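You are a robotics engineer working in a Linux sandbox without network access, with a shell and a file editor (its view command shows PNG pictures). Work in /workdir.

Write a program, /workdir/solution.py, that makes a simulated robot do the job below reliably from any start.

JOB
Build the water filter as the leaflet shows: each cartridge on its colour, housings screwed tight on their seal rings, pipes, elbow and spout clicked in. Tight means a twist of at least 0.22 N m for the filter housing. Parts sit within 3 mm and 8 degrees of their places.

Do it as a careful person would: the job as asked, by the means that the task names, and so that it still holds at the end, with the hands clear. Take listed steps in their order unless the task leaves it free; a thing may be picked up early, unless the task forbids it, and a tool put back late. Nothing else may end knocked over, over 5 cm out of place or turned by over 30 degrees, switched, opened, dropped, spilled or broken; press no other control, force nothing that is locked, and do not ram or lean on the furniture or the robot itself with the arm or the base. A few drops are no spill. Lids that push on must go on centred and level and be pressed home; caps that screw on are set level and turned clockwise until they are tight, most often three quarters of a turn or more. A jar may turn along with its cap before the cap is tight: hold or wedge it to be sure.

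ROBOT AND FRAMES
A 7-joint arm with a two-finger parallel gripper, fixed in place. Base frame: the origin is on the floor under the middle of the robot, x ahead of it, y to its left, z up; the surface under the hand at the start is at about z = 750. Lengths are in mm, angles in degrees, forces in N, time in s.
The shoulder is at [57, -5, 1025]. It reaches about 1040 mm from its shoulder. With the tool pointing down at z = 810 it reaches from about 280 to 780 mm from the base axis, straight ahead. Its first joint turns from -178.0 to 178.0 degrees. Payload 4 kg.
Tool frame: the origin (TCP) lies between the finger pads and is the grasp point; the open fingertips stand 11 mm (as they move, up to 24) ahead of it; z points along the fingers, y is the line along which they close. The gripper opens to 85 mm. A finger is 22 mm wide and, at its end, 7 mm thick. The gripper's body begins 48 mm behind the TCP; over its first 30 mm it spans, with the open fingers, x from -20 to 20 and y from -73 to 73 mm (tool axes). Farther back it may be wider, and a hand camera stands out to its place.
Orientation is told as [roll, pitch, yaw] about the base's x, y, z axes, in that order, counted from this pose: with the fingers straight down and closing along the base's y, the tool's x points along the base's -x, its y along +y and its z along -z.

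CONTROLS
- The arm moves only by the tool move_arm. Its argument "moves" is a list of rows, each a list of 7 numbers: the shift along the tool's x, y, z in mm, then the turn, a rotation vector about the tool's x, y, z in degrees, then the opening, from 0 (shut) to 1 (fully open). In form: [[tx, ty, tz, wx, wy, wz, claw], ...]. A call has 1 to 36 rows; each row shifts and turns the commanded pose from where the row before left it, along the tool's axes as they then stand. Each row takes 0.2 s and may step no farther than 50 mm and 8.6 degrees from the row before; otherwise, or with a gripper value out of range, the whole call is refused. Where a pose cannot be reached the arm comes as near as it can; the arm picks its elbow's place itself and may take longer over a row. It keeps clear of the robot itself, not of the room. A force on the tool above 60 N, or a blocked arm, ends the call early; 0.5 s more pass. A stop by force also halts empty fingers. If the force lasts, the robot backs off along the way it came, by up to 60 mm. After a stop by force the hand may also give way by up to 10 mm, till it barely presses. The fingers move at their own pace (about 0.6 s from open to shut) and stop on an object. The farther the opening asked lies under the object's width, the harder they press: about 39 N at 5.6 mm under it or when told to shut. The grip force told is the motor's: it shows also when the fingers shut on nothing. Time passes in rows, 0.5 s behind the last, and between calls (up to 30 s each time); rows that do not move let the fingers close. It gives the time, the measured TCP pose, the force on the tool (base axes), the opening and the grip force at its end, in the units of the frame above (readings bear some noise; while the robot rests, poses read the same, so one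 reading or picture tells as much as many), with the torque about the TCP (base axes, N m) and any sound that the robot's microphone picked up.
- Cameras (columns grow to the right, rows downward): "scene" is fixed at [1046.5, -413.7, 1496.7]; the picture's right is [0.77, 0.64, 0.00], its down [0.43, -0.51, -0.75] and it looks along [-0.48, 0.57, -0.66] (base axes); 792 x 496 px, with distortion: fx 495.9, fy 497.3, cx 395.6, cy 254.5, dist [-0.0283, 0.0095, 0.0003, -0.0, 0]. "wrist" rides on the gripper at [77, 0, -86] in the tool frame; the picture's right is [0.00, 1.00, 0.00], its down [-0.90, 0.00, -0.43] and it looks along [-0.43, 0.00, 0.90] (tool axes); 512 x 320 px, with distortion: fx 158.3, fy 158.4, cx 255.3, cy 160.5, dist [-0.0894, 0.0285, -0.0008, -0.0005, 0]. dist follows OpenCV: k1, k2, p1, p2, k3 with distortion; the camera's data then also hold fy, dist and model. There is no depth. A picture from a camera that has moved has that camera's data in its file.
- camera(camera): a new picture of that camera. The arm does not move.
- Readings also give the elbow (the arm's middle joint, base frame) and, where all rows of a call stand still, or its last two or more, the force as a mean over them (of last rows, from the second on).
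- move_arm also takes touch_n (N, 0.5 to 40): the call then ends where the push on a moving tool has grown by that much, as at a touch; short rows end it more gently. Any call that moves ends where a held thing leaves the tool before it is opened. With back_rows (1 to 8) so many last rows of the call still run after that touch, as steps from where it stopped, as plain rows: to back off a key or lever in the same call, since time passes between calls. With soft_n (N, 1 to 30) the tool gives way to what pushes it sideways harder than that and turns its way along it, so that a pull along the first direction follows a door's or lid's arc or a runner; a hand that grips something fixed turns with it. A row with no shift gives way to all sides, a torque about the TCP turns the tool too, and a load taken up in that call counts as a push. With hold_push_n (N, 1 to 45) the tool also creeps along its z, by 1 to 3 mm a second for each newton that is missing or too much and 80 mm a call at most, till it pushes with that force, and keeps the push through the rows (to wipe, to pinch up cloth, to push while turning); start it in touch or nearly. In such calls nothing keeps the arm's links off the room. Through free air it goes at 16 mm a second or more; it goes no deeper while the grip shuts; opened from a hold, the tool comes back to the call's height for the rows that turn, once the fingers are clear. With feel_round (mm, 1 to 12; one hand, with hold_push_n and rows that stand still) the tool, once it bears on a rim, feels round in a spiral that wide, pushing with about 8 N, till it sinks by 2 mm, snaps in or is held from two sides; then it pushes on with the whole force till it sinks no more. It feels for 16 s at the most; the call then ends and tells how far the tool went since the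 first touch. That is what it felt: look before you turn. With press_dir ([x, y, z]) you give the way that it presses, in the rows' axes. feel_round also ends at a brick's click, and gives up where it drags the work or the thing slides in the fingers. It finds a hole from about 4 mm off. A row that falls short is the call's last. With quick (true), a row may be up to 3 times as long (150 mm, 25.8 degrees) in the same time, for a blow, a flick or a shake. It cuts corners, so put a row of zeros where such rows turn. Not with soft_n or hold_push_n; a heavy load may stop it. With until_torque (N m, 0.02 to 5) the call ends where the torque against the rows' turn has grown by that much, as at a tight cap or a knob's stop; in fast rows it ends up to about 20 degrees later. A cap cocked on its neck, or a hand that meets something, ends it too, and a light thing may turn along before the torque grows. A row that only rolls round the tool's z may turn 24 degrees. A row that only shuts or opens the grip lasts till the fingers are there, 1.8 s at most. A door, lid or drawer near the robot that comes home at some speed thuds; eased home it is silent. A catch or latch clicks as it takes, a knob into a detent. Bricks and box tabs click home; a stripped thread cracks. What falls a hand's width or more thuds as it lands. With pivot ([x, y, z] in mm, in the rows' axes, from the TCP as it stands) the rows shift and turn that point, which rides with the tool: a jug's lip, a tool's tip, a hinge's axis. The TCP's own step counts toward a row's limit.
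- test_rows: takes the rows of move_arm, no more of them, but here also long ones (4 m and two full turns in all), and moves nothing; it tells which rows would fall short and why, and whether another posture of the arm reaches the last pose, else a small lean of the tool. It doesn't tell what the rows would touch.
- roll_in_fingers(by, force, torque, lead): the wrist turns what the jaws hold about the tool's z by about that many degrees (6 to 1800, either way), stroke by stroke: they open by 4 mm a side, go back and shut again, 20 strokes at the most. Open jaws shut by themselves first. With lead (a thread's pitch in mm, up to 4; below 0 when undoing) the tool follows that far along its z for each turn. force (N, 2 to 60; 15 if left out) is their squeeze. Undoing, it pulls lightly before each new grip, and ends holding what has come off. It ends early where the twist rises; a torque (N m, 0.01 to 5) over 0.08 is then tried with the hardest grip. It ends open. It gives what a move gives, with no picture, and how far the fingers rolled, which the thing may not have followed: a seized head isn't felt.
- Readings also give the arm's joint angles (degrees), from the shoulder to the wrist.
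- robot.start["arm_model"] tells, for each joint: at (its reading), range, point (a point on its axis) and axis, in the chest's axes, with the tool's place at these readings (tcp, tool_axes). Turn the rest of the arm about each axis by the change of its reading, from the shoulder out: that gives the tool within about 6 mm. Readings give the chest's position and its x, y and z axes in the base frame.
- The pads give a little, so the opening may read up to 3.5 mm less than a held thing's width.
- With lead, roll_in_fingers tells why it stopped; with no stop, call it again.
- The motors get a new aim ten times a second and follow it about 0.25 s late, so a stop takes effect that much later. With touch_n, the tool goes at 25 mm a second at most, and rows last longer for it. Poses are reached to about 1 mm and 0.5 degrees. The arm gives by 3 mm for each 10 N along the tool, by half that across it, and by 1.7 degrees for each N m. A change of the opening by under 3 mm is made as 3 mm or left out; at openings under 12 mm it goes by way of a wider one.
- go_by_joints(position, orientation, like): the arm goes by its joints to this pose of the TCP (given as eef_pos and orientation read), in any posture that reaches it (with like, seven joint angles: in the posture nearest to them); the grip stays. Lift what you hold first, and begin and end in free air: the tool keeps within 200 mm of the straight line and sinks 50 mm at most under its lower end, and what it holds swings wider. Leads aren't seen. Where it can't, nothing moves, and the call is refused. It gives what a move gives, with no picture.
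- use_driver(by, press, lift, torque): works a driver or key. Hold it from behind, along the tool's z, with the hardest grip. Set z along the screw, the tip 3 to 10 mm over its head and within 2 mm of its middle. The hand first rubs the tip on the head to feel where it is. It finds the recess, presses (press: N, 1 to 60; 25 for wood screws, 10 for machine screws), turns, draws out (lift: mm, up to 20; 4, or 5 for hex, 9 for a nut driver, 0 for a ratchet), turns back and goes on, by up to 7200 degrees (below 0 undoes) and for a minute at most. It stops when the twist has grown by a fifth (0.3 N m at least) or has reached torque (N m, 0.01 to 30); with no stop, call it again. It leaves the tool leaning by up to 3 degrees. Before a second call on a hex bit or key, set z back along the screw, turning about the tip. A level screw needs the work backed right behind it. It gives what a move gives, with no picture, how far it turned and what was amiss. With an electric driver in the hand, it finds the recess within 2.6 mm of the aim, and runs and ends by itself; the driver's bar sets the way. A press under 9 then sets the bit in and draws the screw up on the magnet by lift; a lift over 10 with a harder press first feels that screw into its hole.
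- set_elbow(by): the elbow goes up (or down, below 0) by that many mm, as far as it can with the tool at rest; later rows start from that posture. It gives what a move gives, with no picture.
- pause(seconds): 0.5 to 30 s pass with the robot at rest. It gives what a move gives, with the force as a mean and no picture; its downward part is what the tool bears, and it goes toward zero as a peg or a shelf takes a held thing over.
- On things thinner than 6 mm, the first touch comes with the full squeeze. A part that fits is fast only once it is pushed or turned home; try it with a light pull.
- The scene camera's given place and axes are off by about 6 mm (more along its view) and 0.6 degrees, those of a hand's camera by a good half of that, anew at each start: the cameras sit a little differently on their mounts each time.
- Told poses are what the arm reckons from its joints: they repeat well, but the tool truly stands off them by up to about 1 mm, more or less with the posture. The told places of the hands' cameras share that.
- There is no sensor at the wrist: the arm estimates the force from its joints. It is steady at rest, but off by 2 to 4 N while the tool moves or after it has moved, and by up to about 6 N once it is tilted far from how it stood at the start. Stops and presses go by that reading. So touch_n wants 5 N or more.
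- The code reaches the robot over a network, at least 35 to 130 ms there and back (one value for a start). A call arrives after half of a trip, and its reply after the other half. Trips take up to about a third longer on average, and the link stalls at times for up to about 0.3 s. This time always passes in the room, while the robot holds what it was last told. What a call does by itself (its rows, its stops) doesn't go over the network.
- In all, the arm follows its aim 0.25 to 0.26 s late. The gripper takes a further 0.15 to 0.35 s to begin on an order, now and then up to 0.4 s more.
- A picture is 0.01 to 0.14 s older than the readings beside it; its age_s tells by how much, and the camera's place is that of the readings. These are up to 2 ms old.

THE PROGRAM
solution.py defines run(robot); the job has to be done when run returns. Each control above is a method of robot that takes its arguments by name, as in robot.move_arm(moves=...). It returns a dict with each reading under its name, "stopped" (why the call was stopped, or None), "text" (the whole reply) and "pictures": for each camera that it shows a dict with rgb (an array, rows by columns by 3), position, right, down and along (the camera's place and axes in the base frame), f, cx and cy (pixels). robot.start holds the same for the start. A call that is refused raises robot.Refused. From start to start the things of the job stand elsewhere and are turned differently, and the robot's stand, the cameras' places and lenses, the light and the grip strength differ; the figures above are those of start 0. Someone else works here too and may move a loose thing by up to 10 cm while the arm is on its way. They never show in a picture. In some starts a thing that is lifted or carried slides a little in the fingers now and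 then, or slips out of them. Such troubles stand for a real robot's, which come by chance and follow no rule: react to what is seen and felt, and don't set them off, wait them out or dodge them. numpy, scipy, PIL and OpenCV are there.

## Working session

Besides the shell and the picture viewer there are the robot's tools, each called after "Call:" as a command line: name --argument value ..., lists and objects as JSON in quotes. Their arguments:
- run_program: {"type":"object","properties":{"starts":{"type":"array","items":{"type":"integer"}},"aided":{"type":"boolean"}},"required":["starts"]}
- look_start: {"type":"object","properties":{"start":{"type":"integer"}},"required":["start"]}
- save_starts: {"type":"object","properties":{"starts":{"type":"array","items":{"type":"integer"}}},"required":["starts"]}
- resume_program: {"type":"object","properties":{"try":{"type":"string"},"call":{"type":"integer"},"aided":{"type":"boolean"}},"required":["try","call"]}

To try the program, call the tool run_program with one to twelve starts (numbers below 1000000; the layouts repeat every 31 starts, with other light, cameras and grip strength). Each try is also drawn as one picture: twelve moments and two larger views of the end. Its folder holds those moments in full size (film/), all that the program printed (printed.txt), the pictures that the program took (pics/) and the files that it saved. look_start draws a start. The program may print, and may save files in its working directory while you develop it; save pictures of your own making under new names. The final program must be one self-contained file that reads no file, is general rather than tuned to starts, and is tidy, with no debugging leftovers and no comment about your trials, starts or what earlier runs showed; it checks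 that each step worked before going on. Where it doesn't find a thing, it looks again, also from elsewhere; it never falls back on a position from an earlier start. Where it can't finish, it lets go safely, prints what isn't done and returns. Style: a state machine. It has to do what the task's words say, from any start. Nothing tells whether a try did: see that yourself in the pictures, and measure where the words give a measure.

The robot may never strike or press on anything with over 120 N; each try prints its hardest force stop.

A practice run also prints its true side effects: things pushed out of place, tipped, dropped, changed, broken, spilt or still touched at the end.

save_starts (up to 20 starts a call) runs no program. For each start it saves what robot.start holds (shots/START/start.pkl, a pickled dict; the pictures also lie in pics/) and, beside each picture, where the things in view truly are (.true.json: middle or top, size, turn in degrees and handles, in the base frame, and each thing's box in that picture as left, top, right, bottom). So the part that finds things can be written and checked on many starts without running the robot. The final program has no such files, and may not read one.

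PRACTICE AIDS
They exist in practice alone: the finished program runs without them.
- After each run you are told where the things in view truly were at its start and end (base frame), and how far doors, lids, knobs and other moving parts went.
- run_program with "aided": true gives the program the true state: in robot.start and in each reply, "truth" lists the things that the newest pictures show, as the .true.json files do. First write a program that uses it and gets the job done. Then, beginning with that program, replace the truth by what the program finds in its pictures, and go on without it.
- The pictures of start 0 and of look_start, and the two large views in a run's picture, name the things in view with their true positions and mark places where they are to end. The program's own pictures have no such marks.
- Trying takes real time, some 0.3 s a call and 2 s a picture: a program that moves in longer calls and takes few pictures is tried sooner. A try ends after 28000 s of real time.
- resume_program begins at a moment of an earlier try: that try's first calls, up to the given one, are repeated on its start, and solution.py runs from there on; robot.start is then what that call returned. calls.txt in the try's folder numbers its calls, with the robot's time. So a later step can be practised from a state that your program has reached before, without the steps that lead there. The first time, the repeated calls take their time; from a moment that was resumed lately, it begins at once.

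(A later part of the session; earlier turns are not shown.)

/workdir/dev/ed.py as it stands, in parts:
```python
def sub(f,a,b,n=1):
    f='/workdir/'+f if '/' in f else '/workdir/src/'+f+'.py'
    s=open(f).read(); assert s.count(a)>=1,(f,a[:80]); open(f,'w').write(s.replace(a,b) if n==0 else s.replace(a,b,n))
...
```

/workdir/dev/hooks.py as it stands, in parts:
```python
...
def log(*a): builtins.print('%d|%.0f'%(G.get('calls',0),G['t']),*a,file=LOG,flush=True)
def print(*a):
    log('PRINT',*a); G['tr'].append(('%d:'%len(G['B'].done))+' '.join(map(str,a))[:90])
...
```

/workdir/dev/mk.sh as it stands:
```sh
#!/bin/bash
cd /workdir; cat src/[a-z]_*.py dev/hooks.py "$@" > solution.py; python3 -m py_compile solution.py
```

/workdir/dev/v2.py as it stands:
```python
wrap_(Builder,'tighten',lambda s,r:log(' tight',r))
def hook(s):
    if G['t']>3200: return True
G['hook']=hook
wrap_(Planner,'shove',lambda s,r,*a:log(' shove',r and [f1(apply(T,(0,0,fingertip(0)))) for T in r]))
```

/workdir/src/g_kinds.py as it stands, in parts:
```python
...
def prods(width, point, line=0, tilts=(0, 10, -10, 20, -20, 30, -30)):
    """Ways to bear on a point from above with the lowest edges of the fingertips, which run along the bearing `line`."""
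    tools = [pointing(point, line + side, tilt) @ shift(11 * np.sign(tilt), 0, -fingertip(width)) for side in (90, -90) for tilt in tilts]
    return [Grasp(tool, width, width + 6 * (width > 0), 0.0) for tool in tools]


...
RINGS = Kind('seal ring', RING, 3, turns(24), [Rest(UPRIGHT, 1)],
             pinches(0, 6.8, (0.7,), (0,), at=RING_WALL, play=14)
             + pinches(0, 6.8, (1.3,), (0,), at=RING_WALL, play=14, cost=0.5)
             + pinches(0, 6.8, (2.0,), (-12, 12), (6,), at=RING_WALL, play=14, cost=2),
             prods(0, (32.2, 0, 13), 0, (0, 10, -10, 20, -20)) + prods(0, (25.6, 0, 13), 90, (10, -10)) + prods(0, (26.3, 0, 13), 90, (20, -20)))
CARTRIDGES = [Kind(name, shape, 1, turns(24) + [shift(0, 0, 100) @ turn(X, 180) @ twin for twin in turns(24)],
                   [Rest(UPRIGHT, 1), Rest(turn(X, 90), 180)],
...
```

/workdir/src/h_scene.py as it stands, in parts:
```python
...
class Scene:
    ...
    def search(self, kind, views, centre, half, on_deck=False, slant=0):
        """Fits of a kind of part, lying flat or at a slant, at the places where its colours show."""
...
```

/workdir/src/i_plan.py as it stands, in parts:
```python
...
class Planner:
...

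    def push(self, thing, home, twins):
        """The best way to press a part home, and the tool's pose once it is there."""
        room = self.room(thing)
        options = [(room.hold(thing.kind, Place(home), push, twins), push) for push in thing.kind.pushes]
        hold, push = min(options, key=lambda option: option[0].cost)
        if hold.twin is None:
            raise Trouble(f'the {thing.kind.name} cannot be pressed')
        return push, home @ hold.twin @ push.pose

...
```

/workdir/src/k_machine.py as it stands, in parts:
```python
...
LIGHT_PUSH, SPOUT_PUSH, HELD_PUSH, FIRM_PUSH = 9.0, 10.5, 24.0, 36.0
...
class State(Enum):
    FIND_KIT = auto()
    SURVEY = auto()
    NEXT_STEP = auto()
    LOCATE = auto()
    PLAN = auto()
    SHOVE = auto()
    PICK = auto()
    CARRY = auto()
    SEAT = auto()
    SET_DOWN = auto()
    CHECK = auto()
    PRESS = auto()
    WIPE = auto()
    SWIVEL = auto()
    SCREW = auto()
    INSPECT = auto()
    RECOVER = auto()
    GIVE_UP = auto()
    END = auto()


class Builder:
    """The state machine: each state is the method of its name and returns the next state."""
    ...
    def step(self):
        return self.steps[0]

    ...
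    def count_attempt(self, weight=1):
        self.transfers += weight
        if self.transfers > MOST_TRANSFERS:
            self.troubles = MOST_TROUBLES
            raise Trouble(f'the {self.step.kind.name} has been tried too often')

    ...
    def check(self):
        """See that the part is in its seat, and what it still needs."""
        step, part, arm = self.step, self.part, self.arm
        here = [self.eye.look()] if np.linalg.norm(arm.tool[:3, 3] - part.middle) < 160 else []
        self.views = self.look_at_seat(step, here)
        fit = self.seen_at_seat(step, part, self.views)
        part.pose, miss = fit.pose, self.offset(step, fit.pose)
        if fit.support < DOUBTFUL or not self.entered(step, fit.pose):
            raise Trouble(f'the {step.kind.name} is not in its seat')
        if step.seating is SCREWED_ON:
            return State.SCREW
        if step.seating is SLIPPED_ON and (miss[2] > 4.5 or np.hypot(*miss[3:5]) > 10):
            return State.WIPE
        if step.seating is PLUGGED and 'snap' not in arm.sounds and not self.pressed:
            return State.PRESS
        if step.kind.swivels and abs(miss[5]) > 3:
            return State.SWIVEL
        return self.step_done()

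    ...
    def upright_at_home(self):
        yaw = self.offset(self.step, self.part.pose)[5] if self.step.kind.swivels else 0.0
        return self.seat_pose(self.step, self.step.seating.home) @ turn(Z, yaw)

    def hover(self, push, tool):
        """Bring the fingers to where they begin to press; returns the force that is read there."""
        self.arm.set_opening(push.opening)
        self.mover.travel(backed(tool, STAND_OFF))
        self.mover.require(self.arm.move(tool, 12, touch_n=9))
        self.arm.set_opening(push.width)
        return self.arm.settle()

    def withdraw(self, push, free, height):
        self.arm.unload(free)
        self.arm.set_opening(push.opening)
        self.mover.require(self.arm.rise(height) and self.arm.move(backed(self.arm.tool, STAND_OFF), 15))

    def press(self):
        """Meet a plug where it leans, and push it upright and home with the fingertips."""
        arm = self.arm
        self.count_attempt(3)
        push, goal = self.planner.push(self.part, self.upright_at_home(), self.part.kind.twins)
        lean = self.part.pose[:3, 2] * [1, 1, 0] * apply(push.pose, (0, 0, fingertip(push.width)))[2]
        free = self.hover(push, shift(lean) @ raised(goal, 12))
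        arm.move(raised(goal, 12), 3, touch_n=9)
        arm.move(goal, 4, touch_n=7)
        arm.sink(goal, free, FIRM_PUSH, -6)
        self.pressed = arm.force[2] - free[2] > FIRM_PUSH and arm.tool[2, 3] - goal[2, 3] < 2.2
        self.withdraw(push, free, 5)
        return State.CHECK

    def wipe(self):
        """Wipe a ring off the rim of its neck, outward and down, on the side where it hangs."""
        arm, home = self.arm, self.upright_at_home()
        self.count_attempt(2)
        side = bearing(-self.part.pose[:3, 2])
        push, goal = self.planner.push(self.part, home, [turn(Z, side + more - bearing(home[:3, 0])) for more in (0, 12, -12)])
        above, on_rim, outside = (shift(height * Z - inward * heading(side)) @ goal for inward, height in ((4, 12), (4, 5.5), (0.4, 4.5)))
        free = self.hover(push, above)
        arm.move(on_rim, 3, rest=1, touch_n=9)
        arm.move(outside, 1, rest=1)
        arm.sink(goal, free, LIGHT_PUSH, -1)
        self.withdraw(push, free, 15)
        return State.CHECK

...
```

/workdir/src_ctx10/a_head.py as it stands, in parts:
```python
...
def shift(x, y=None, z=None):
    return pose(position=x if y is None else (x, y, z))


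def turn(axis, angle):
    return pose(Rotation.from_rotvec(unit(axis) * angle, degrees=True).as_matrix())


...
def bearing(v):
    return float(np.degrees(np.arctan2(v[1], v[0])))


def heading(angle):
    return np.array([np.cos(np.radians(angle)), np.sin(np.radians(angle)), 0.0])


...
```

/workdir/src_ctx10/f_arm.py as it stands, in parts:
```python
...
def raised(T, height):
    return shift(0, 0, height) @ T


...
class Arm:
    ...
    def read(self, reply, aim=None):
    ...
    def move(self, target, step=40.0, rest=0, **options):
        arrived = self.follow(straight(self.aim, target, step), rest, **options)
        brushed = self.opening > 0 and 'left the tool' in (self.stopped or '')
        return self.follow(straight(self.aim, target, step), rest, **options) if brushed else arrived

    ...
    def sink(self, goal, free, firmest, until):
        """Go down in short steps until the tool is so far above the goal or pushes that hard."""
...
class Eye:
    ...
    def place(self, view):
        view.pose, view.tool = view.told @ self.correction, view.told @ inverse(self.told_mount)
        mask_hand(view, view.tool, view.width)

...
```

```bash
cd /workdir; cat > dev/t24.py <<'E'
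import re,sys,glob,numpy as np
for f in sorted(sum((glob.glob(f'/workdir/runs/{a}_*/log.txt') for a in sys.argv[1:]),[])):
    yaw=None; tr=[]; seat=False
    for l in open(f):
        m=re.search(r'plan seal ring seat yaw (-?\d+).*lean (\d+)>(\d+) r \d+>(\d+)',l)
        if m: yaw=int(m[1]); lean=int(m[3]); r=int(m[4]); tr=[]
        if yaw is None: continue
        if ' SEAT ' in l: seat=True
        if ' CHECK ' in l: seat=False
        m=re.search(r'\. move (\d+) +p \[(\S+) (\S+) (\S+)\] F \[(\S+) (\S+) (\S+)\].* w (\S+)',l)
        if m and seat and float(m[8])<10: tr.append('%.1f/%.0f'%(float(m[4])-830,float(m[7])))
        m=re.search(r'inhand \S+ +\[(.*)\]',l)
        if m: ih=m[1]
        m=re.search(r'atseat \S+ \[(.*)\]',l)
        if m:
            v=np.array(m[1].split(),float); t=np.hypot(v[3],v[4]); hi=(np.degrees(np.arctan2(v[3],-v[4]))-yaw+180)%360-180
            print(f.split('/')[-2][-8:],'r',r,'lean',lean,'HANG %4d'%hi if v[2]>4.5 else 'ok       ','ih',ih,' '.join(tr)); yaw=None
E
python3 dev/t24.py 026 024 | cut -c1-130
```

```text
start157 r 587 lean 0 ok        ih 0.0 0.0 -0.0 -0.1 0.1 -0.2 5.8/-0 2.4/1 2.4/5 2.4/3
start157 r 602 lean 0 HANG   -4 ih 0.1 0.4 -0.3 0.7 1.2 0.6 5.3/1 3.0/2 2.5/6 2.6/2
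start157 r 627 lean 0 ok        ih 0.1 0.3 -0.2 0.2 0.9 0.6 5.4/0 2.6/-0 2.3/4 2.2/9 2.2/5 2.2/3
start158 r 663 lean 0 ok        ih 0.2 0.6 0.1 1.3 -0.0 0.9 6.5/-1 3.6/0 2.9/3 2.8/7 2.8/5 2.9/2
start158 r 693 lean 0 ok        ih 0.1 0.4 -0.1 0.6 0.1 0.5 6.0/0 3.0/1 2.8/4 2.8/8 2.8/6 2.9/3
start158 r 739 lean 0 ok        ih 0.1 0.5 -0.1 1.0 -0.2 0.6 6.2/2 3.0/-0 2.7/3 2.7/7 2.7/5 2.7/4 2.8/3
start159 r 654 lean 0 ok        ih -0.0 -0.1 -0.1 0.3 0.1 0.2 5.4/3 2.0/3 2.0/6 1.9/10 2.0/5 2.0/4
start159 r 682 lean 0 ok        ih -0.2 1.2 0.2 1.1 -2.1 -2.5 
start159 r 677 lean 0 ok        ih 0.0 -0.1 -0.1 -0.2 0.0 -0.1 5.9/1 2.2/3 1.9/5 1.9/8 2.0/6 2.0/4
start159 r 715 lean 0 ok        ih 0.1 -0.1 -0.1 0.0 0.1 -0.5 5.9/-0 3.4/2 2.5/3 2.4/7 2.5/4 2.5/2 2.5/1
start162 r 677 lean 0 ok        ih 0.0 -0.1 -0.2 -0.2 -0.5 -0.2 5.6/0 3.5/1 3.4/5 3.5/3 3.5/1
start162 r 696 lean 0 ok        ih 0.1 0.4 -0.2 0.3 0.8 0.6 6.1/1 3.1/2 3.1/5 3.1/8 3.1/5 3.1/3
start162 r 719 lean 0 ok        ih 0.1 -0.2 -0.4 -0.0 0.2 -0.4 5.3/-2 3.3/-0 3.2/4 3.3/1 3.3/-1
start165 r 604 lean 0 ok        ih 0.0 -0.1 -0.0 0.4 -0.2 0.0 5.8/1 2.5/2 2.3/6 2.2/10 2.3/4 2.3/3
start165 r 628 lean 0 ok        ih 0.1 0.5 -0.2 1.0 0.4 0.8 5.7/0 2.5/1 1.9/4 1.9/8 1.9/4 1.9/3
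start165 r 668 lean 0 ok        ih 0.2 0.4 -0.2 0.8 0.6 0.7 5.3/1 2.0/-0 2.0/4 2.0/7 2.0/4 2.0/3
start166 r 628 lean 0 HANG  110 ih 0.0 -0.1 -0.1 -0.3 0.1 -0.2 4.9/0 4.4/3 2.7/4 2.7/3 2.8/2
start166 r 651 lean 0 ok        ih -0.0 0.1 0.1 0.1 -0.0 0.1 5.8/-0 3.1/-1 2.5/3 2.4/6 2.4/2 2.4/2
start166 r 676 lean 0 HANG  -31 ih 0.2 0.4 -0.2 0.6 0.3 0.5 6.1/-1 3.7/2 2.6/6 2.6/2
start167 r 640 lean 0 ok        ih 0.1 -0.3 -0.4 0.3 0.6 -0.5 4.6/-1 2.6/-0 2.6/5 2.6/1
start167 r 651 lean 0 ok        ih 0.0 0.2 -0.2 -0.0 0.1 0.2 5.4/-1 2.9/-0 2.8/4 2.8/2 3.4/-1
start167 r 674 lean 0 HANG   49 ih 0.1 -0.2 -0.5 0.3 0.6 -0.4 5.3/-2 3.1/1 2.6/5 2.6/2
start168 r 629 lean 0 HANG  151 ih -0.0 0.1 0.2 0.1 -1.2 0.1 5.1/1 4.5/4 2.5/6 2.5/4 2.9/2
start168 r 645 lean 0 HANG  132 ih 0.0 -0.0 -0.1 0.1 0.7 -0.1 6.3/2 4.0/5 2.3/7 2.4/5
start168 r 639 lean 0 HANG  -78 ih 0.1 0.2 -0.0 0.5 0.7 0.1 7.9/2 5.3/2 3.9/5 3.6/9 3.6/5 3.6/3
start168 r 659 lean 0 HANG -108 ih 0.2 0.4 -0.0 0.1 1.0 0.7 6.3/3 4.4/5 3.4/6 2.6/10 2.6/6 2.6/4
start187 r 737 lean 0 HANG  -98 ih 0.1 0.2 -0.2 0.1 -1.1 0.3 5.3/1 3.9/4 2.4/6 2.4/3
start196 r 605 lean 0 ok        ih 0.0 -0.1 0.1 -0.1 0.0 -0.0 5.5/-1 3.2/-1 2.9/2 2.8/7 2.8/2
start196 r 628 lean 0 ok        ih 0.2 0.5 0.2 1.0 1.2 0.4 6.6/1 3.7/1 2.8/4 2.8/8 2.8/4 2.8/3
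start196 r 669 lean 0 HANG -158 ih 0.1 0.3 0.0 0.6 0.3 0.5 5.9/0 4.0/2 3.0/6 3.1/3 3.1/1
start201 r 632 lean 0 ok        ih 0.2 0.3 0.1 -1.8 0.2 0.5 5.5/2 3.3/4 3.2/10 3.3/4
start201 r 649 lean 0 HANG  -23 ih 0.1 0.2 -0.4 0.3 0.1 0.2 5.1/2 3.4/5 3.3/8 3.4/5 3.4/3
start201 r 676 lean 0 ok        ih 0.1 0.3 -0.4 0.1 0.2 0.5 5.5/-0 3.5/1 3.5/6 3.5/2
start204 r 570 lean 0 ok        ih -0.4 -0.7 -0.1 -1.2 -1.3 2.9 7.3/2 2.7/0 2.4/3 2.4/9 2.4/4 2.4/2
start204 r 589 lean 0 ok        ih 0.0 -0.1 -0.2 0.3 0.2 0.2 5.6/-0 2.9/0 2.5/4 2.5/2
start204 r 606 lean 0 ok        ih 0.2 -0.1 0.2 0.6 -0.2 -1.0 6.4/-1 2.7/-1 2.3/2 2.3/7 2.3/2 2.3/1
start205 r 598 lean 0 ok        ih 0.0 -0.1 0.1 -0.2 -0.2 -0.2 6.1/1 2.7/1 2.6/6 2.6/3
start205 r 614 lean 0 ok        ih -0.0 0.0 0.0 0.0 -0.2 0.0 5.5/1 2.7/2 2.6/6 2.7/4 3.6/1
start205 r 645 lean 0 HANG  -74 ih 0.1 0.4 -0.2 0.3 0.6 0.4 5.9/0 4.4/3 3.9/5 3.9/3
start206 r 624 lean 0 ok        ih 0.0 0.0 0.0 -0.0 -0.5 -0.1 6.2/0 2.7/0 2.3/4 2.3/7 2.4/4 2.4/2
start206 r 641 lean 0 HANG -110 ih 0.1 0.3 -0.1 0.6 1.0 0.3 6.2/0 4.3/2 2.5/3 2.4/8 2.4/4 2.4/1
start206 r 663 lean 0 HANG   53 ih -0.0 0.0 -0.2 0.2 0.0 0.0 6.0/-1 2.9/1 2.7/4 2.4/8 2.4/3 2.5/2
start209 r 628 lean 0 ok        ih 0.0 -0.1 -0.2 -0.0 -0.0 -0.2 5.9/1 3.1/1 3.1/5 3.0/10 3.1/5 3.1/3
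start209 r 649 lean 0 ok        ih 0.2 0.6 -0.8 0.4 1.3 1.0 4.8/1 2.9/2 2.8/7 2.9/3 2.9/1
start209 r 676 lean 0 HANG  -12 ih 0.2 0.4 -0.5 0.9 1.3 0.7 5.8/1 2.9/2 2.8/6 2.8/4 4.2/1
start211 r 592 lean 0 ok        ih 0.1 0.1 0.1 0.4 -0.7 0.2 5.9/1 2.9/0 2.9/5 2.9/3
start211 r 613 lean 0 ok        ih 0.1 -0.2 -0.3 -0.0 0.2 -0.2 4.7/-0 2.6/2 2.5/8 2.6/3
start211 r 641 lean 0 HANG   55 ih 0.1 -0.2 -0.2 -0.1 0.2 -0.2 6.6/-0 3.7/1 3.3/4 2.7/7 2.7/3
start213 r 635 lean 0 HANG  -89 ih -0.2 -0.3 -1.1 3.0 1.3 -0.7 4.3/-1 3.9/2 3.9/6 3.9/2 4.0/2
start213 r 637 lean 0 HANG -171 ih 0.0 -0.1 -0.1 -0.1 0.4 -0.1 4.9/-0 4.1/3 4.0/6 4.0/4 4.4/2
start213 r 631 lean 0 ok        ih 0.0 0.2 0.1 0.7 0.8 0.3 7.5/0 4.6/-0 3.7/3 3.7/7 3.7/3 3.7/2
start213 r 652 lean 0 HANG  -38 ih 0.1 0.3 0.1 0.7 1.0 0.5 6.9/-1 4.2/1 4.1/5 4.1/2 4.1/1
start214 r 678 lean 0 ok        ih 0.0 -0.0 -0.1 0.3 -0.4 -0.2 4.6/0 2.3/2 2.2/5 2.2/3 2.3/1
start214 r 697 lean 0 ok        ih 0.1 0.4 -0.3 0.6 0.3 0.4 5.9/-2 4.0/0 2.3/3 2.4/6 2.4/2 2.4/1
start214 r 722 lean 0 HANG  -81 ih 0.2 0.5 -0.1 1.0 0.6 0.3 6.4/0 4.6/2 2.7/4 2.6/7 2.5/4 2.6/2
start215 r 597 lean 0 HANG   58 ih 0.1 -0.1 -0.0 -0.1 -0.4 -0.2 5.5/1 4.4/4 3.0/5 3.0/4 3.0/2
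start215 r 617 lean 0 ok        ih 0.1 0.2 -0.2 0.3 0.2 0.2 5.8/1 3.0/2 3.0/6 2.9/10 3.0/6 3.0/4
start215 r 642 lean 0 HANG   30 ih 0.1 -0.1 -0.2 1.1 0.1 -0.5 4.3/1 2.8/3 2.8/7 2.8/4 2.8/3
start216 r 599 lean 0 ok        ih 0.0 -0.1 -0.2 0.3 -0.9 -0.2 5.3/-0 2.6/1 2.5/5 2.6/3
start216 r 627 lean 0 ok        ih 0.1 0.3 -0.2 0.2 0.6 0.5 6.3/0 3.3/-0 2.3/3 2.3/8 2.3/3
start216 r 660 lean 0 ok        ih 0.1 -0.2 -0.2 -0.0 0.2 -0.4 5.4/0 2.7/2 2.7/7 2.7/4
```

```bash
cd /workdir; cp -r src src_ctx11; cat > /tmp/e.py <<'E'
exec(open('/workdir/dev/ed.py').read())
sub('k_machine',"    WIPE = auto()\n","    FLATTEN = auto()\n    WIPE = auto()\n")
sub('k_machine',"            return State.WIPE\n","            return State.WIPE if self.pressed else State.FLATTEN\n")
sub('k_machine',"self.planner.push(self.part, self.upright_at_home(), self.part.kind.twins)","self.planner.push(self.part, self.upright_at_home(), self.part.kind.pushes)")
sub('k_machine','''    def wipe(self):''','''    def flatten(self):
        """Push a ring that clings to its neck down on the deck, with a finger on either side of the neck."""
        self.count_attempt(1)
        push, goal = self.planner.push(self.part, self.upright_at_home(), self.part.kind.pushes)
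        free = self.hover(push, raised(goal, 22))
        self.arm.move(goal, 3, rest=1, touch_n=8)
        self.pressed = True
        self.withdraw(push, free, 20)
        return State.CHECK

    def wipe(self):''')
sub('k_machine',"""        push, goal = self.planner.push(self.part, home, [turn(Z, side + more - bearing(home[:3, 0])) for more in (0, 12, -12)])
""","""        push, goal = self.planner.push(self.part, home, WIPES, [turn(Z, side + more - bearing(home[:3, 0])) for more in (0, 12, -12)])
""")
sub('k_machine',"""        arm.sink(goal, free, LIGHT_PUSH, -1)
""","""        arm.sink(goal, free, LIGHT_PUSH, -1)
        self.pressed = False
""")
sub('i_plan',"def push(self, thing, home, twins):","def push(self, thing, home, pushes, twins=None):")
sub('i_plan',"for push in thing.kind.pushes]","for push in pushes]")
sub('g_kinds',"""             prods(0, (32.2, 0, 13), 0, (0, 10, -10, 20, -20)) + prods(0, (25.6, 0, 13), 90, (10, -10)) + prods(0, (26.3, 0, 13), 90, (20, -20)))
""","""             prods(50.5, (0, 0, 5.5)))
WIPES = prods(0, (32.2, 0, 13), 0, (0, 10, -10, 20, -20)) + prods(0, (25.6, 0, 13), 90, (10, -10)) + prods(0, (26.3, 0, 13), 90, (20, -20))
""")
E
python3 /tmp/e.py; cat dev/t2.py; cat src/h_scene.py
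```

```text
exec(open('/workdir/dev/survey.py').read().split("if __name")[0])
import os
def load(s):
    if isinstance(s,str):
        d=pickle.load(open(s,'rb')); sc=Scene(); sc.base,sc.tray,sc.leaflet,sc.ground=d['base'],d['tray'],d['leaflet'],d['ground']; sc.things=[Thing(KINDS[k],T,m) for k,T,m in d['things']]
        return sc
    if not os.path.exists(f'dev/sc{s}.pkl'):
        d=pickle.load(open(f'dev/scene{s}.pkl','rb')); sc=Scene(); sc.base,sc.tray,sc.leaflet=d['base'],d['tray'],d['leaflet']; sc.things=[Thing(KINDS[k],T) for k,T in d['things']]
        V,B=survey(s); sc.map_ground(V[1:])
        for t in sc.things: t.pose=sc.measure(t,V[1:]).pose
        pickle.dump(dict(base=sc.base,tray=sc.tray,leaflet=sc.leaflet,ground=sc.ground,things=[(KINDS.index(t.kind),t.pose,t.mounted) for t in sc.things]),open(f'dev/sc{s}.pkl','wb'))
    return load(f'dev/sc{s}.pkl')
def simulate(sc,kin,name,only=None):
    P=Planner(sc,kin); o=name+' '; t0=time.time()
    steps=[(PIPES,a,PLUGGED) for a in PIPE_SEATS]+[(ELBOWS,INLET,PLUGGED)]+[(RINGS,a,SLIPPED_ON) for a in NECKS]+[(k,a,LOWERED_IN) for k,a in zip(CARTRIDGES,NECKS)]+[(HOUSINGS,a,SCREWED_ON) for a in NECKS]+[(SPOUTS,OUTLET,PLUGGED)]
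    for kind,at,S in steps:
        goal=Place(sc.base@shift(*at,S.release),S.rise,True); home=sc.base@shift(*at,S.home)
        th=min(sc.loose(kind),key=P.ease)
        for n in range(7):
            if only and kind not in only: break
            t1=time.time(); tr=P.plan(th,goal); dt=time.time()-t1
            if not np.isfinite(tr.cost): o+=kind.name[:3]+':NONE '; break
            a=tr.thing.pose@tr.twin@tr.grasp.pose; b=tr.place.pose@tr.grasp.pose
            o+='%s%s(%.1f w%d %d>%d%s) '%(tr.thing.kind.name[:3],'' if tr.place.seat else '-park',tr.cost,tr.grasp.width,angle_between(a[:3,2],-Z),angle_between(b[:3,2],-Z),' t%d'%dt if dt>8 else '') if tr.cost>2.5 or not tr.place.seat or n else ''
            tr.thing.pose=tr.place.pose
            if not tr.place.seat: tr.thing.pose=tr.thing.kind.lying(tr.thing.pose,sc.floor(tr.thing.middle)); continue
            for k in range(5):
                yaw=untwist(inverse(home)@th.pose)[5]
                if not kind.swivels or abs(yaw)<3: break
                try: t1=time.time(); _,g,tools=P.swivel(th,-yaw); o+='t%d:'%(time.time()-t1)
                except Trouble: o+='NOSWIVEL '; break
                th.pose=tools[-1]@inverse(g.pose); o+='sw%d(w%d l%d) '%(yaw,g.width,angle_between(tools[0][:3,2],-Z))
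            break
        if kind.pushes:
            try: P.push(th,home,kind.twins)
            except Trouble: o+='NOPUSH:%s '%kind.name
        th.mounted=True; th.pose=home
    print(o,'t%.0f'%(time.time()-t0),flush=True)
if __name__=='__main__':
  for s in [int(a) for a in sys.argv[1:]] or LAY:
    simulate(load(s),Kinematics(pickle.load(open(f'shots/{s}/start.pkl','rb'))),'L%d'%s)
# ---------------------------------------------------------------------------------------------- the scene

SURE, LIKELY, DOUBTFUL = 0.62, 0.48, 0.35  # shares of a part's edges that must be found in the pictures


@dataclass(eq=False)
class Thing:
    kind: Kind
    pose: np.ndarray
    mounted: bool = False

    @property
    def middle(self):
        return apply(self.pose, self.kind.shape.middle)

    @property
    def skin(self):
        return apply(self.pose, self.kind.shape.skin)

    @property
    def pieces(self):
        return [apply(self.pose, piece) for piece in self.kind.shape.pieces]


def on_tray(T):
    """The level pose on the tray's floor that is nearest to T."""
    return shift(*T[:2, 3], TRAY_Z) @ turn(Z, bearing(T[:3, 0]))


def base_pattern():
    ports = np.array([(*port.start[:2], TRAY_Z + SOCKET_TOP - 4) for port in PORTS if port.colour == BLUE])
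    return [Marks(outline(*BASE_HALF - 9, TRAY_Z + DECK, 35), WHITE, True),
            Marks(outline(*BASE_HALF + 12, TRAY_Z + DECK, 35), WHITE, False),
            Marks(ports, WHITE, False), Marks(ports * [1, -1.25, 1], WHITE, True)]


def tray_pattern():
    return [Marks(outline(*TRAY_HALF - inset, TRAY_Z, 45), SLATE, inset > 0) for inset in (-12, -5, 9)]


def stand_pattern():
    def circles(radii):
        return np.array([stand.end + TRAY_Z * Z + radius * heading(angle)
                         for stand, radius in zip(STANDS, radii) for angle in range(0, 360, 60)])

    return [Marks(circles(stand.bore - 2.5 for stand in STANDS), SHADE, True, 2),
            Marks(circles((stand.bore + stand.radius) / 2 for stand in STANDS), SHADE, False)]


def leaflet_pattern():
    def border(inset):
        xs, zs = np.linspace(-1, 1, 15) * (LEAFLET_HALF - inset), np.linspace(30, 150, 6)
        points = np.vstack([lattice(xs, [0], [inset]), lattice(xs[[0, -1]], [0], zs)])
        return apply(shift(0, 0, TABLE_Z) @ LEAFLET_LEAN, points)

    return [Marks(border(8), WHITE, True), Marks(border(-8), WHITE, False)]


class Scene:
    """Where everything is, as far as it has been seen."""

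    def __init__(self):
        self.base = self.tray = self.leaflet = None
        self.things = []
        self.ground = np.zeros((0, 3))  # places where the tray or the table has been seen
        self.snags = []  # poses at which the hand failed to get hold of a part, or to move it

    def loose(self, kind):
        return [thing for thing in self.things if thing.kind is kind and not thing.mounted]

    def missing(self, kind):
        return kind.count - sum(thing.kind is kind for thing in self.things)

    def mistrust(self, tool):
        """The cost of going to a pose like one at which the hand has failed."""
        return 3.0 * sum(np.linalg.norm(untwist(inverse(snag) @ tool)) < 25 for snag in self.snags)

    def fixtures(self):
        """Convex pieces of everything but the parts and the tray."""
        pieces = [] if self.base is None else [apply(self.base, piece) for piece in BASE.pieces]
        if self.leaflet is not None:
            pieces += [apply(self.leaflet, LEAFLET), apply(self.leaflet, LEAFLET_STAND)]
        return pieces

    def obstacles(self, *without):
        pieces = self.fixtures() + [thing.skin for thing in self.things if thing not in without]
        return np.vstack(pieces + ([] if self.tray is None else [apply(self.tray, TRAY.skin)]) + [np.zeros((0, 3))])

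    def floor(self, points):
        """The height of the tray or the table under points."""
        if self.tray is None:
            return np.full(np.shape(points)[:-1], TRAY_Z)
        inside = (np.abs(apply(inverse(self.tray), points)[..., :2]) < TRAY_HALF + 3).all(-1)
        return np.where(inside, TRAY_Z, TABLE_Z)

    def over_base(self, point, margin=0.0):
        return (np.abs(apply(inverse(self.base), point)[:2]) < BASE_HALF + margin).all()

    def unhidden(self, views, point, *without):
        """The views less what other parts in front of a point, the base's ports and the spout's holder hide."""
        def in_front(thing, view):
            eye = view.pose[:3, 3]
            return np.linalg.norm(thing.skin - eye, axis=1).min() < np.linalg.norm(point - eye)

        others = [thing for thing in self.things if thing not in without]
        screens = [(BASE, self.base)] if self.over_base(point, 30) else []
        screens += [(TRAY, self.tray)] if np.linalg.norm(apply(inverse(self.tray), point)[:2] - HOLDER) < 40 else []
        return [view.without([piece for thing in others if in_front(thing, view) for piece in thing.pieces], screens) for view in views]

    def locate_base(self, views, centre, half):
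        """Search for the base; returns how well it fits."""
        guesses = Evidence(views, centre, half, 5.0).search(base_pattern(), range(0, 360, 5), 2, apart=60)
        poses = [shift(0, 0, TRAY_Z) @ guess.pose @ flip for guess in guesses for flip in turns(2)]
        fits = [fit_pose(BASE, guess, views, [12, 12, 0.5, 0.1, 0.1, 4]) for guess in poses]
        return max(fits, key=lambda fit: fit.support)

    def locate_surroundings(self, views):
        evidence = Evidence(views, self.base[:3, 3], 560, 4.0)
        rough = evidence.search(tray_pattern(), range(0, 180, 3))[0].pose
        facing = bearing(rough[:3, 0]) + 180 * (rough[:2, 1] @ rough[:2, 3] < 0)
        guess = Evidence(views, rough[:3, 3], 440, 2.0).search(tray_pattern() + stand_pattern(), facing + np.arange(-2, 2.1, 0.5))[0]
        self.tray = shift(0, 0, TRAY_Z) @ guess.pose
        clear = [view.without([apply(self.base, BASE.skin)]) for view in views]
        guess = Evidence(clear, self.tray[:3, 3], 680, 4.0).search(leaflet_pattern(), bearing(self.tray[:3, 0]) + np.arange(-40, 41, 2))[0]
        self.leaflet = shift(0, 0, TABLE_Z) @ guess.pose if guess.score > 0.25 else None

    def neck_colours(self, views):
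        """The kinds of cartridge in the order of the necks, by the colours of the necks' floors."""
        def match(kind, at):
            points = apply(self.base @ shift(*at, DECK), [12 * heading(angle) for angle in range(0, 360, 30)])[None]
            shown = [(view.sample(view.match[kind.shape.colour[0]], view.project(points)), view.shows(view.project(points))) for view in views]
            return sum((value * seen).sum() for value, seen in shown)

        return max(permutations(CARTRIDGES), key=lambda kinds: sum(match(kind, at) for kind, at in zip(kinds, NECKS)))

    def map_ground(self, views):
        """Note the places on and beside the tray where there is a surface to put things on."""
        places = apply(self.tray, lattice(np.arange(-500, 501, 20), np.arange(-130, 251, 20), [0]))
        evidence = Evidence(views, self.tray[:3, 3], 640, 5.0)
        seen = cv2.blur(evidence.layer(GROUND, round(TRAY_Z / evidence.LEVEL)), (19, 19))
        i, j = np.rint((places[:, :2] - evidence.corner) / evidence.step).astype(int).T
        places[:, 2] = self.floor(places)
        self.ground = places[(places[:, 2] == TRAY_Z) | (seen[i, j] > 0.75)]

    def move_base(self, new):
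        for thing in self.things:
            if thing.mounted:
                thing.pose = new @ inverse(self.base) @ thing.pose
        self.base = new

    def refit_base(self, views, hidden=()):
        """Fit the base anew, looking past the parts on and round it."""
        hidden = list(hidden) + [piece for thing in self.things for piece in thing.pieces if piece[:, 2].max() > TRAY_Z + DECK]
        return fit_pose(BASE, on_tray(self.base), [view.without(hidden) for view in views], [1.5, 1.5, 0.4, 0.15, 0.15, 0.6])

    def refit(self, thing, views, slack=(3, 3, 2, 6, 6, 6), reaches=FAR, same=None, frame=None):
        views = self.unhidden(best_views(views, thing.skin[::7], 4), thing.middle, thing, same)
        if not views:
            return Fit(thing.pose, 0.0, 0.0, 0)
        return fit_pose(thing.kind.shape, thing.pose, views, slack, reaches, frame)

    def settled(self, T):
        """The pose of the lying spout, lowered: its underside mirrors the ground, so it seems to lie higher than it does."""
        feet = apply(T, SPOUT_FEET[:, :3])
        heights = feet[:, 2] - SPOUT_FEET[:, 3] - self.floor(feet)
        lowered = feet - np.outer(np.minimum(np.minimum(heights, 0.7 * heights), (3, 2, 2)), Z)
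        rotation = Rotation.align_vectors(lowered - lowered.mean(0), feet - feet.mean(0))[0]
        return pose(rotation.as_matrix(), lowered.mean(0)) @ shift(-feet.mean(0)) @ T

    def measure(self, thing, views, square=True):
        """Fit a loose part anew; if it rests on a known surface, that sets its height."""
        fit = self.refit(thing, views)
        shape, T = thing.kind.shape, thing.kind.squared(fit.pose) if square else fit.pose
        if thing.kind is SPOUTS and T[2, 2] < 0.7:
            return fit._replace(pose=self.settled(T))
        fit = fit._replace(pose=T)
        for rest in thing.kind.rests:
            up = T[:3, :3] @ rest.orientation[2, :3]
            if angle_between(up, Z) < 3.5:
                T = about(apply(T, shape.middle), aligning(up, Z)) @ T
        skin = apply(T, shape.skin)
        height = (skin[:, 2] - self.floor(skin)).min()
        excess = min((height - level for level in ((0, RAIL_TOP) if thing.kind is RINGS else (0,))), key=abs)
        if abs(excess) < 4:
            resting_fit = self.refit(Thing(thing.kind, raised(T, -excess)), views, (3, 3, 0.1, 0.2, 0.2, 4), (3, 2, 2), thing)
            if resting_fit.support > fit.support - 0.12:
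                return resting_fit._replace(support=max(fit.support, resting_fit.support))
        return fit

    def plausible(self, thing):
        """A part neither floats nor passes through another."""
        skin = thing.skin
        height = (skin[:, 2] - self.floor(skin)).min()
        others = np.vstack([apply(self.base, BASE.skin)] + [other.skin for other in self.things if other is not thing])
        gap = thing.kind.shape.gap(thing.pose, others)
        return height > -6 and gap > -4 and (height < 14 or gap < 5)

    def search(self, kind, views, centre, half, on_deck=False, slant=0):
        """Fits of a kind of part, lying flat or at a slant, at the places where its colours show."""
        floor, around = (TRAY_Z + DECK, WHITE) if on_deck else (TRAY_Z - 1, GROUND)
        known = [piece for thing in self.things for piece in thing.pieces] + ([] if on_deck else self.fixtures())
        evidence = Evidence([view.without(known) for view in views], centre, half, unseen={around: 0.5})
        guesses = []
        for rest in kind.rests:
            for axis in (0, 90, 180, 270) if slant and rest.period > 1 else (0,):
                orientation = turn(heading(axis), slant) @ rest.orientation
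                placed = resting(kind.shape, orientation, floor + (RAIL_TOP if kind is RINGS and not slant else 0))
                yaws = np.arange(0, 360 if slant else rest.period, 10 if kind.shape.reach > 60 else 15)
                found = evidence.search(pattern_of(kind.shape, placed, around), yaws, self.missing(kind) + 4)
                guesses += [guess._replace(pose=guess.pose @ placed) for guess in found
                            if guess.score > 0.08 and np.hypot(*guess.pose[:2, 3]) < 1080]
        guesses = sorted(guesses, key=lambda guess: -guess.score)[:20]
        return [self.refit(Thing(kind, guess.pose), views, (4, 4, 4, 10, 10, 8)) for guess in guesses]

    def adopt(self, kind, fits, least):
        """Take the best of the fits for the parts of the kind that are missing."""
        for fit in sorted(fits, key=lambda each: -each.proof):
            thing = Thing(kind, fit.pose)
            twice = any(np.linalg.norm(thing.middle - other.middle) < 8 for other in self.loose(kind))
            if fit.proof > least and fit.sought > 35 and self.missing(kind) and not twice and self.plausible(thing):
                self.things.append(thing)

    def search_holder(self, views):
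        """Add the spout if it stands in its holder, where it mirrors the ground and is hard to see."""
        poses = [self.tray @ shift(*HOLDER, 0) @ turn(Z, yaw) for yaw in range(0, 360, 20)]
        fit = max((self.refit(Thing(SPOUTS, T), views, (1.5, 1.5, 0.2, 1.5, 1.5, 10), frame=T) for T in poses), key=lambda each: each.support)
        if fit.support > 0.27 and fit.sought > 70:
            self.things.append(Thing(SPOUTS, fit.pose))

    def find_missing(self, views, centre, half, kinds=KINDS, slants=(0, 12, 24, 40, 60), least=LIKELY):
        """Search on the tray and the table and then on the base: for parts that lie flat, then for those that lean."""
        fits = {kind: [] for kind in kinds}
        for slant, on_deck, kind in product(slants, (False, True), kinds):
            if self.missing(kind):
                fits[kind] += self.search(kind, views, *((self.base[:3, 3], 180) if on_deck else (centre, half)), on_deck, slant)
                self.adopt(kind, fits[kind], LIKELY)
            if kind is SPOUTS and self.missing(kind) and not slant and not on_deck:
                self.search_holder(views)
        for kind in kinds:
            self.adopt(kind, fits[kind], least)
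```

```bash
cd /workdir; sed -i 's/P.push(th,home,kind.twins)/P.push(th,home,kind.pushes)/' dev/t2.py; cat > /tmp/vx.py <<'E'
_gt=Builder.goal_tool
def gt(s):
    T=_gt(s)
    if s.step.kind is RINGS and s.transfer.place.seat:
        T=shift(G.setdefault(('off',len(s.done)),0.8*heading(RNG.uniform(0,360))))@T
    return T
Builder.goal_tool=gt
E
dev/mk.sh dev/v2.py dev/vf.py /tmp/vx.py; (timeout 500 python3 dev/t2.py 1 5 & timeout 500 python3 dev/t2.py 16 24; wait) 2>&1 | cut -c1-400
```

```text
L16 pip(6.0 w15 15>15) elb-park(13.4 w15 6>6) elb(7.9 w36 44>44) t0:sw-89(w15 l0) spo-park(16.3 w18 18>18 t17) spo(7.7 w18 47>44 t8) t5:sw75(w10 l0)  t66
L1 elb-park(10.8 w15 9>9) elb(5.0 w36 59>30) spo-park(24.9 w10 40>40 t30) spo(8.5 w18 47>45 t10) t14:sw-149(w10 l30) t3:sw-108(w10 l20)  t88
L24 elb-park(13.8 w15 19>19) elb(7.9 w36 44>44) t0:sw-89(w15 l0) spo-park(20.4 w11 48>48) spo(7.7 w18 47>44 t8) t5:sw75(w10 l0)  t55
L5 pip-park(9.0 w56 0>0) pip(4.0 w56 59>30) elb-park(9.6 w37 15>10) elb(4.4 w36 59>30) spo(10.4 w10 18>14 t11)  t55
```

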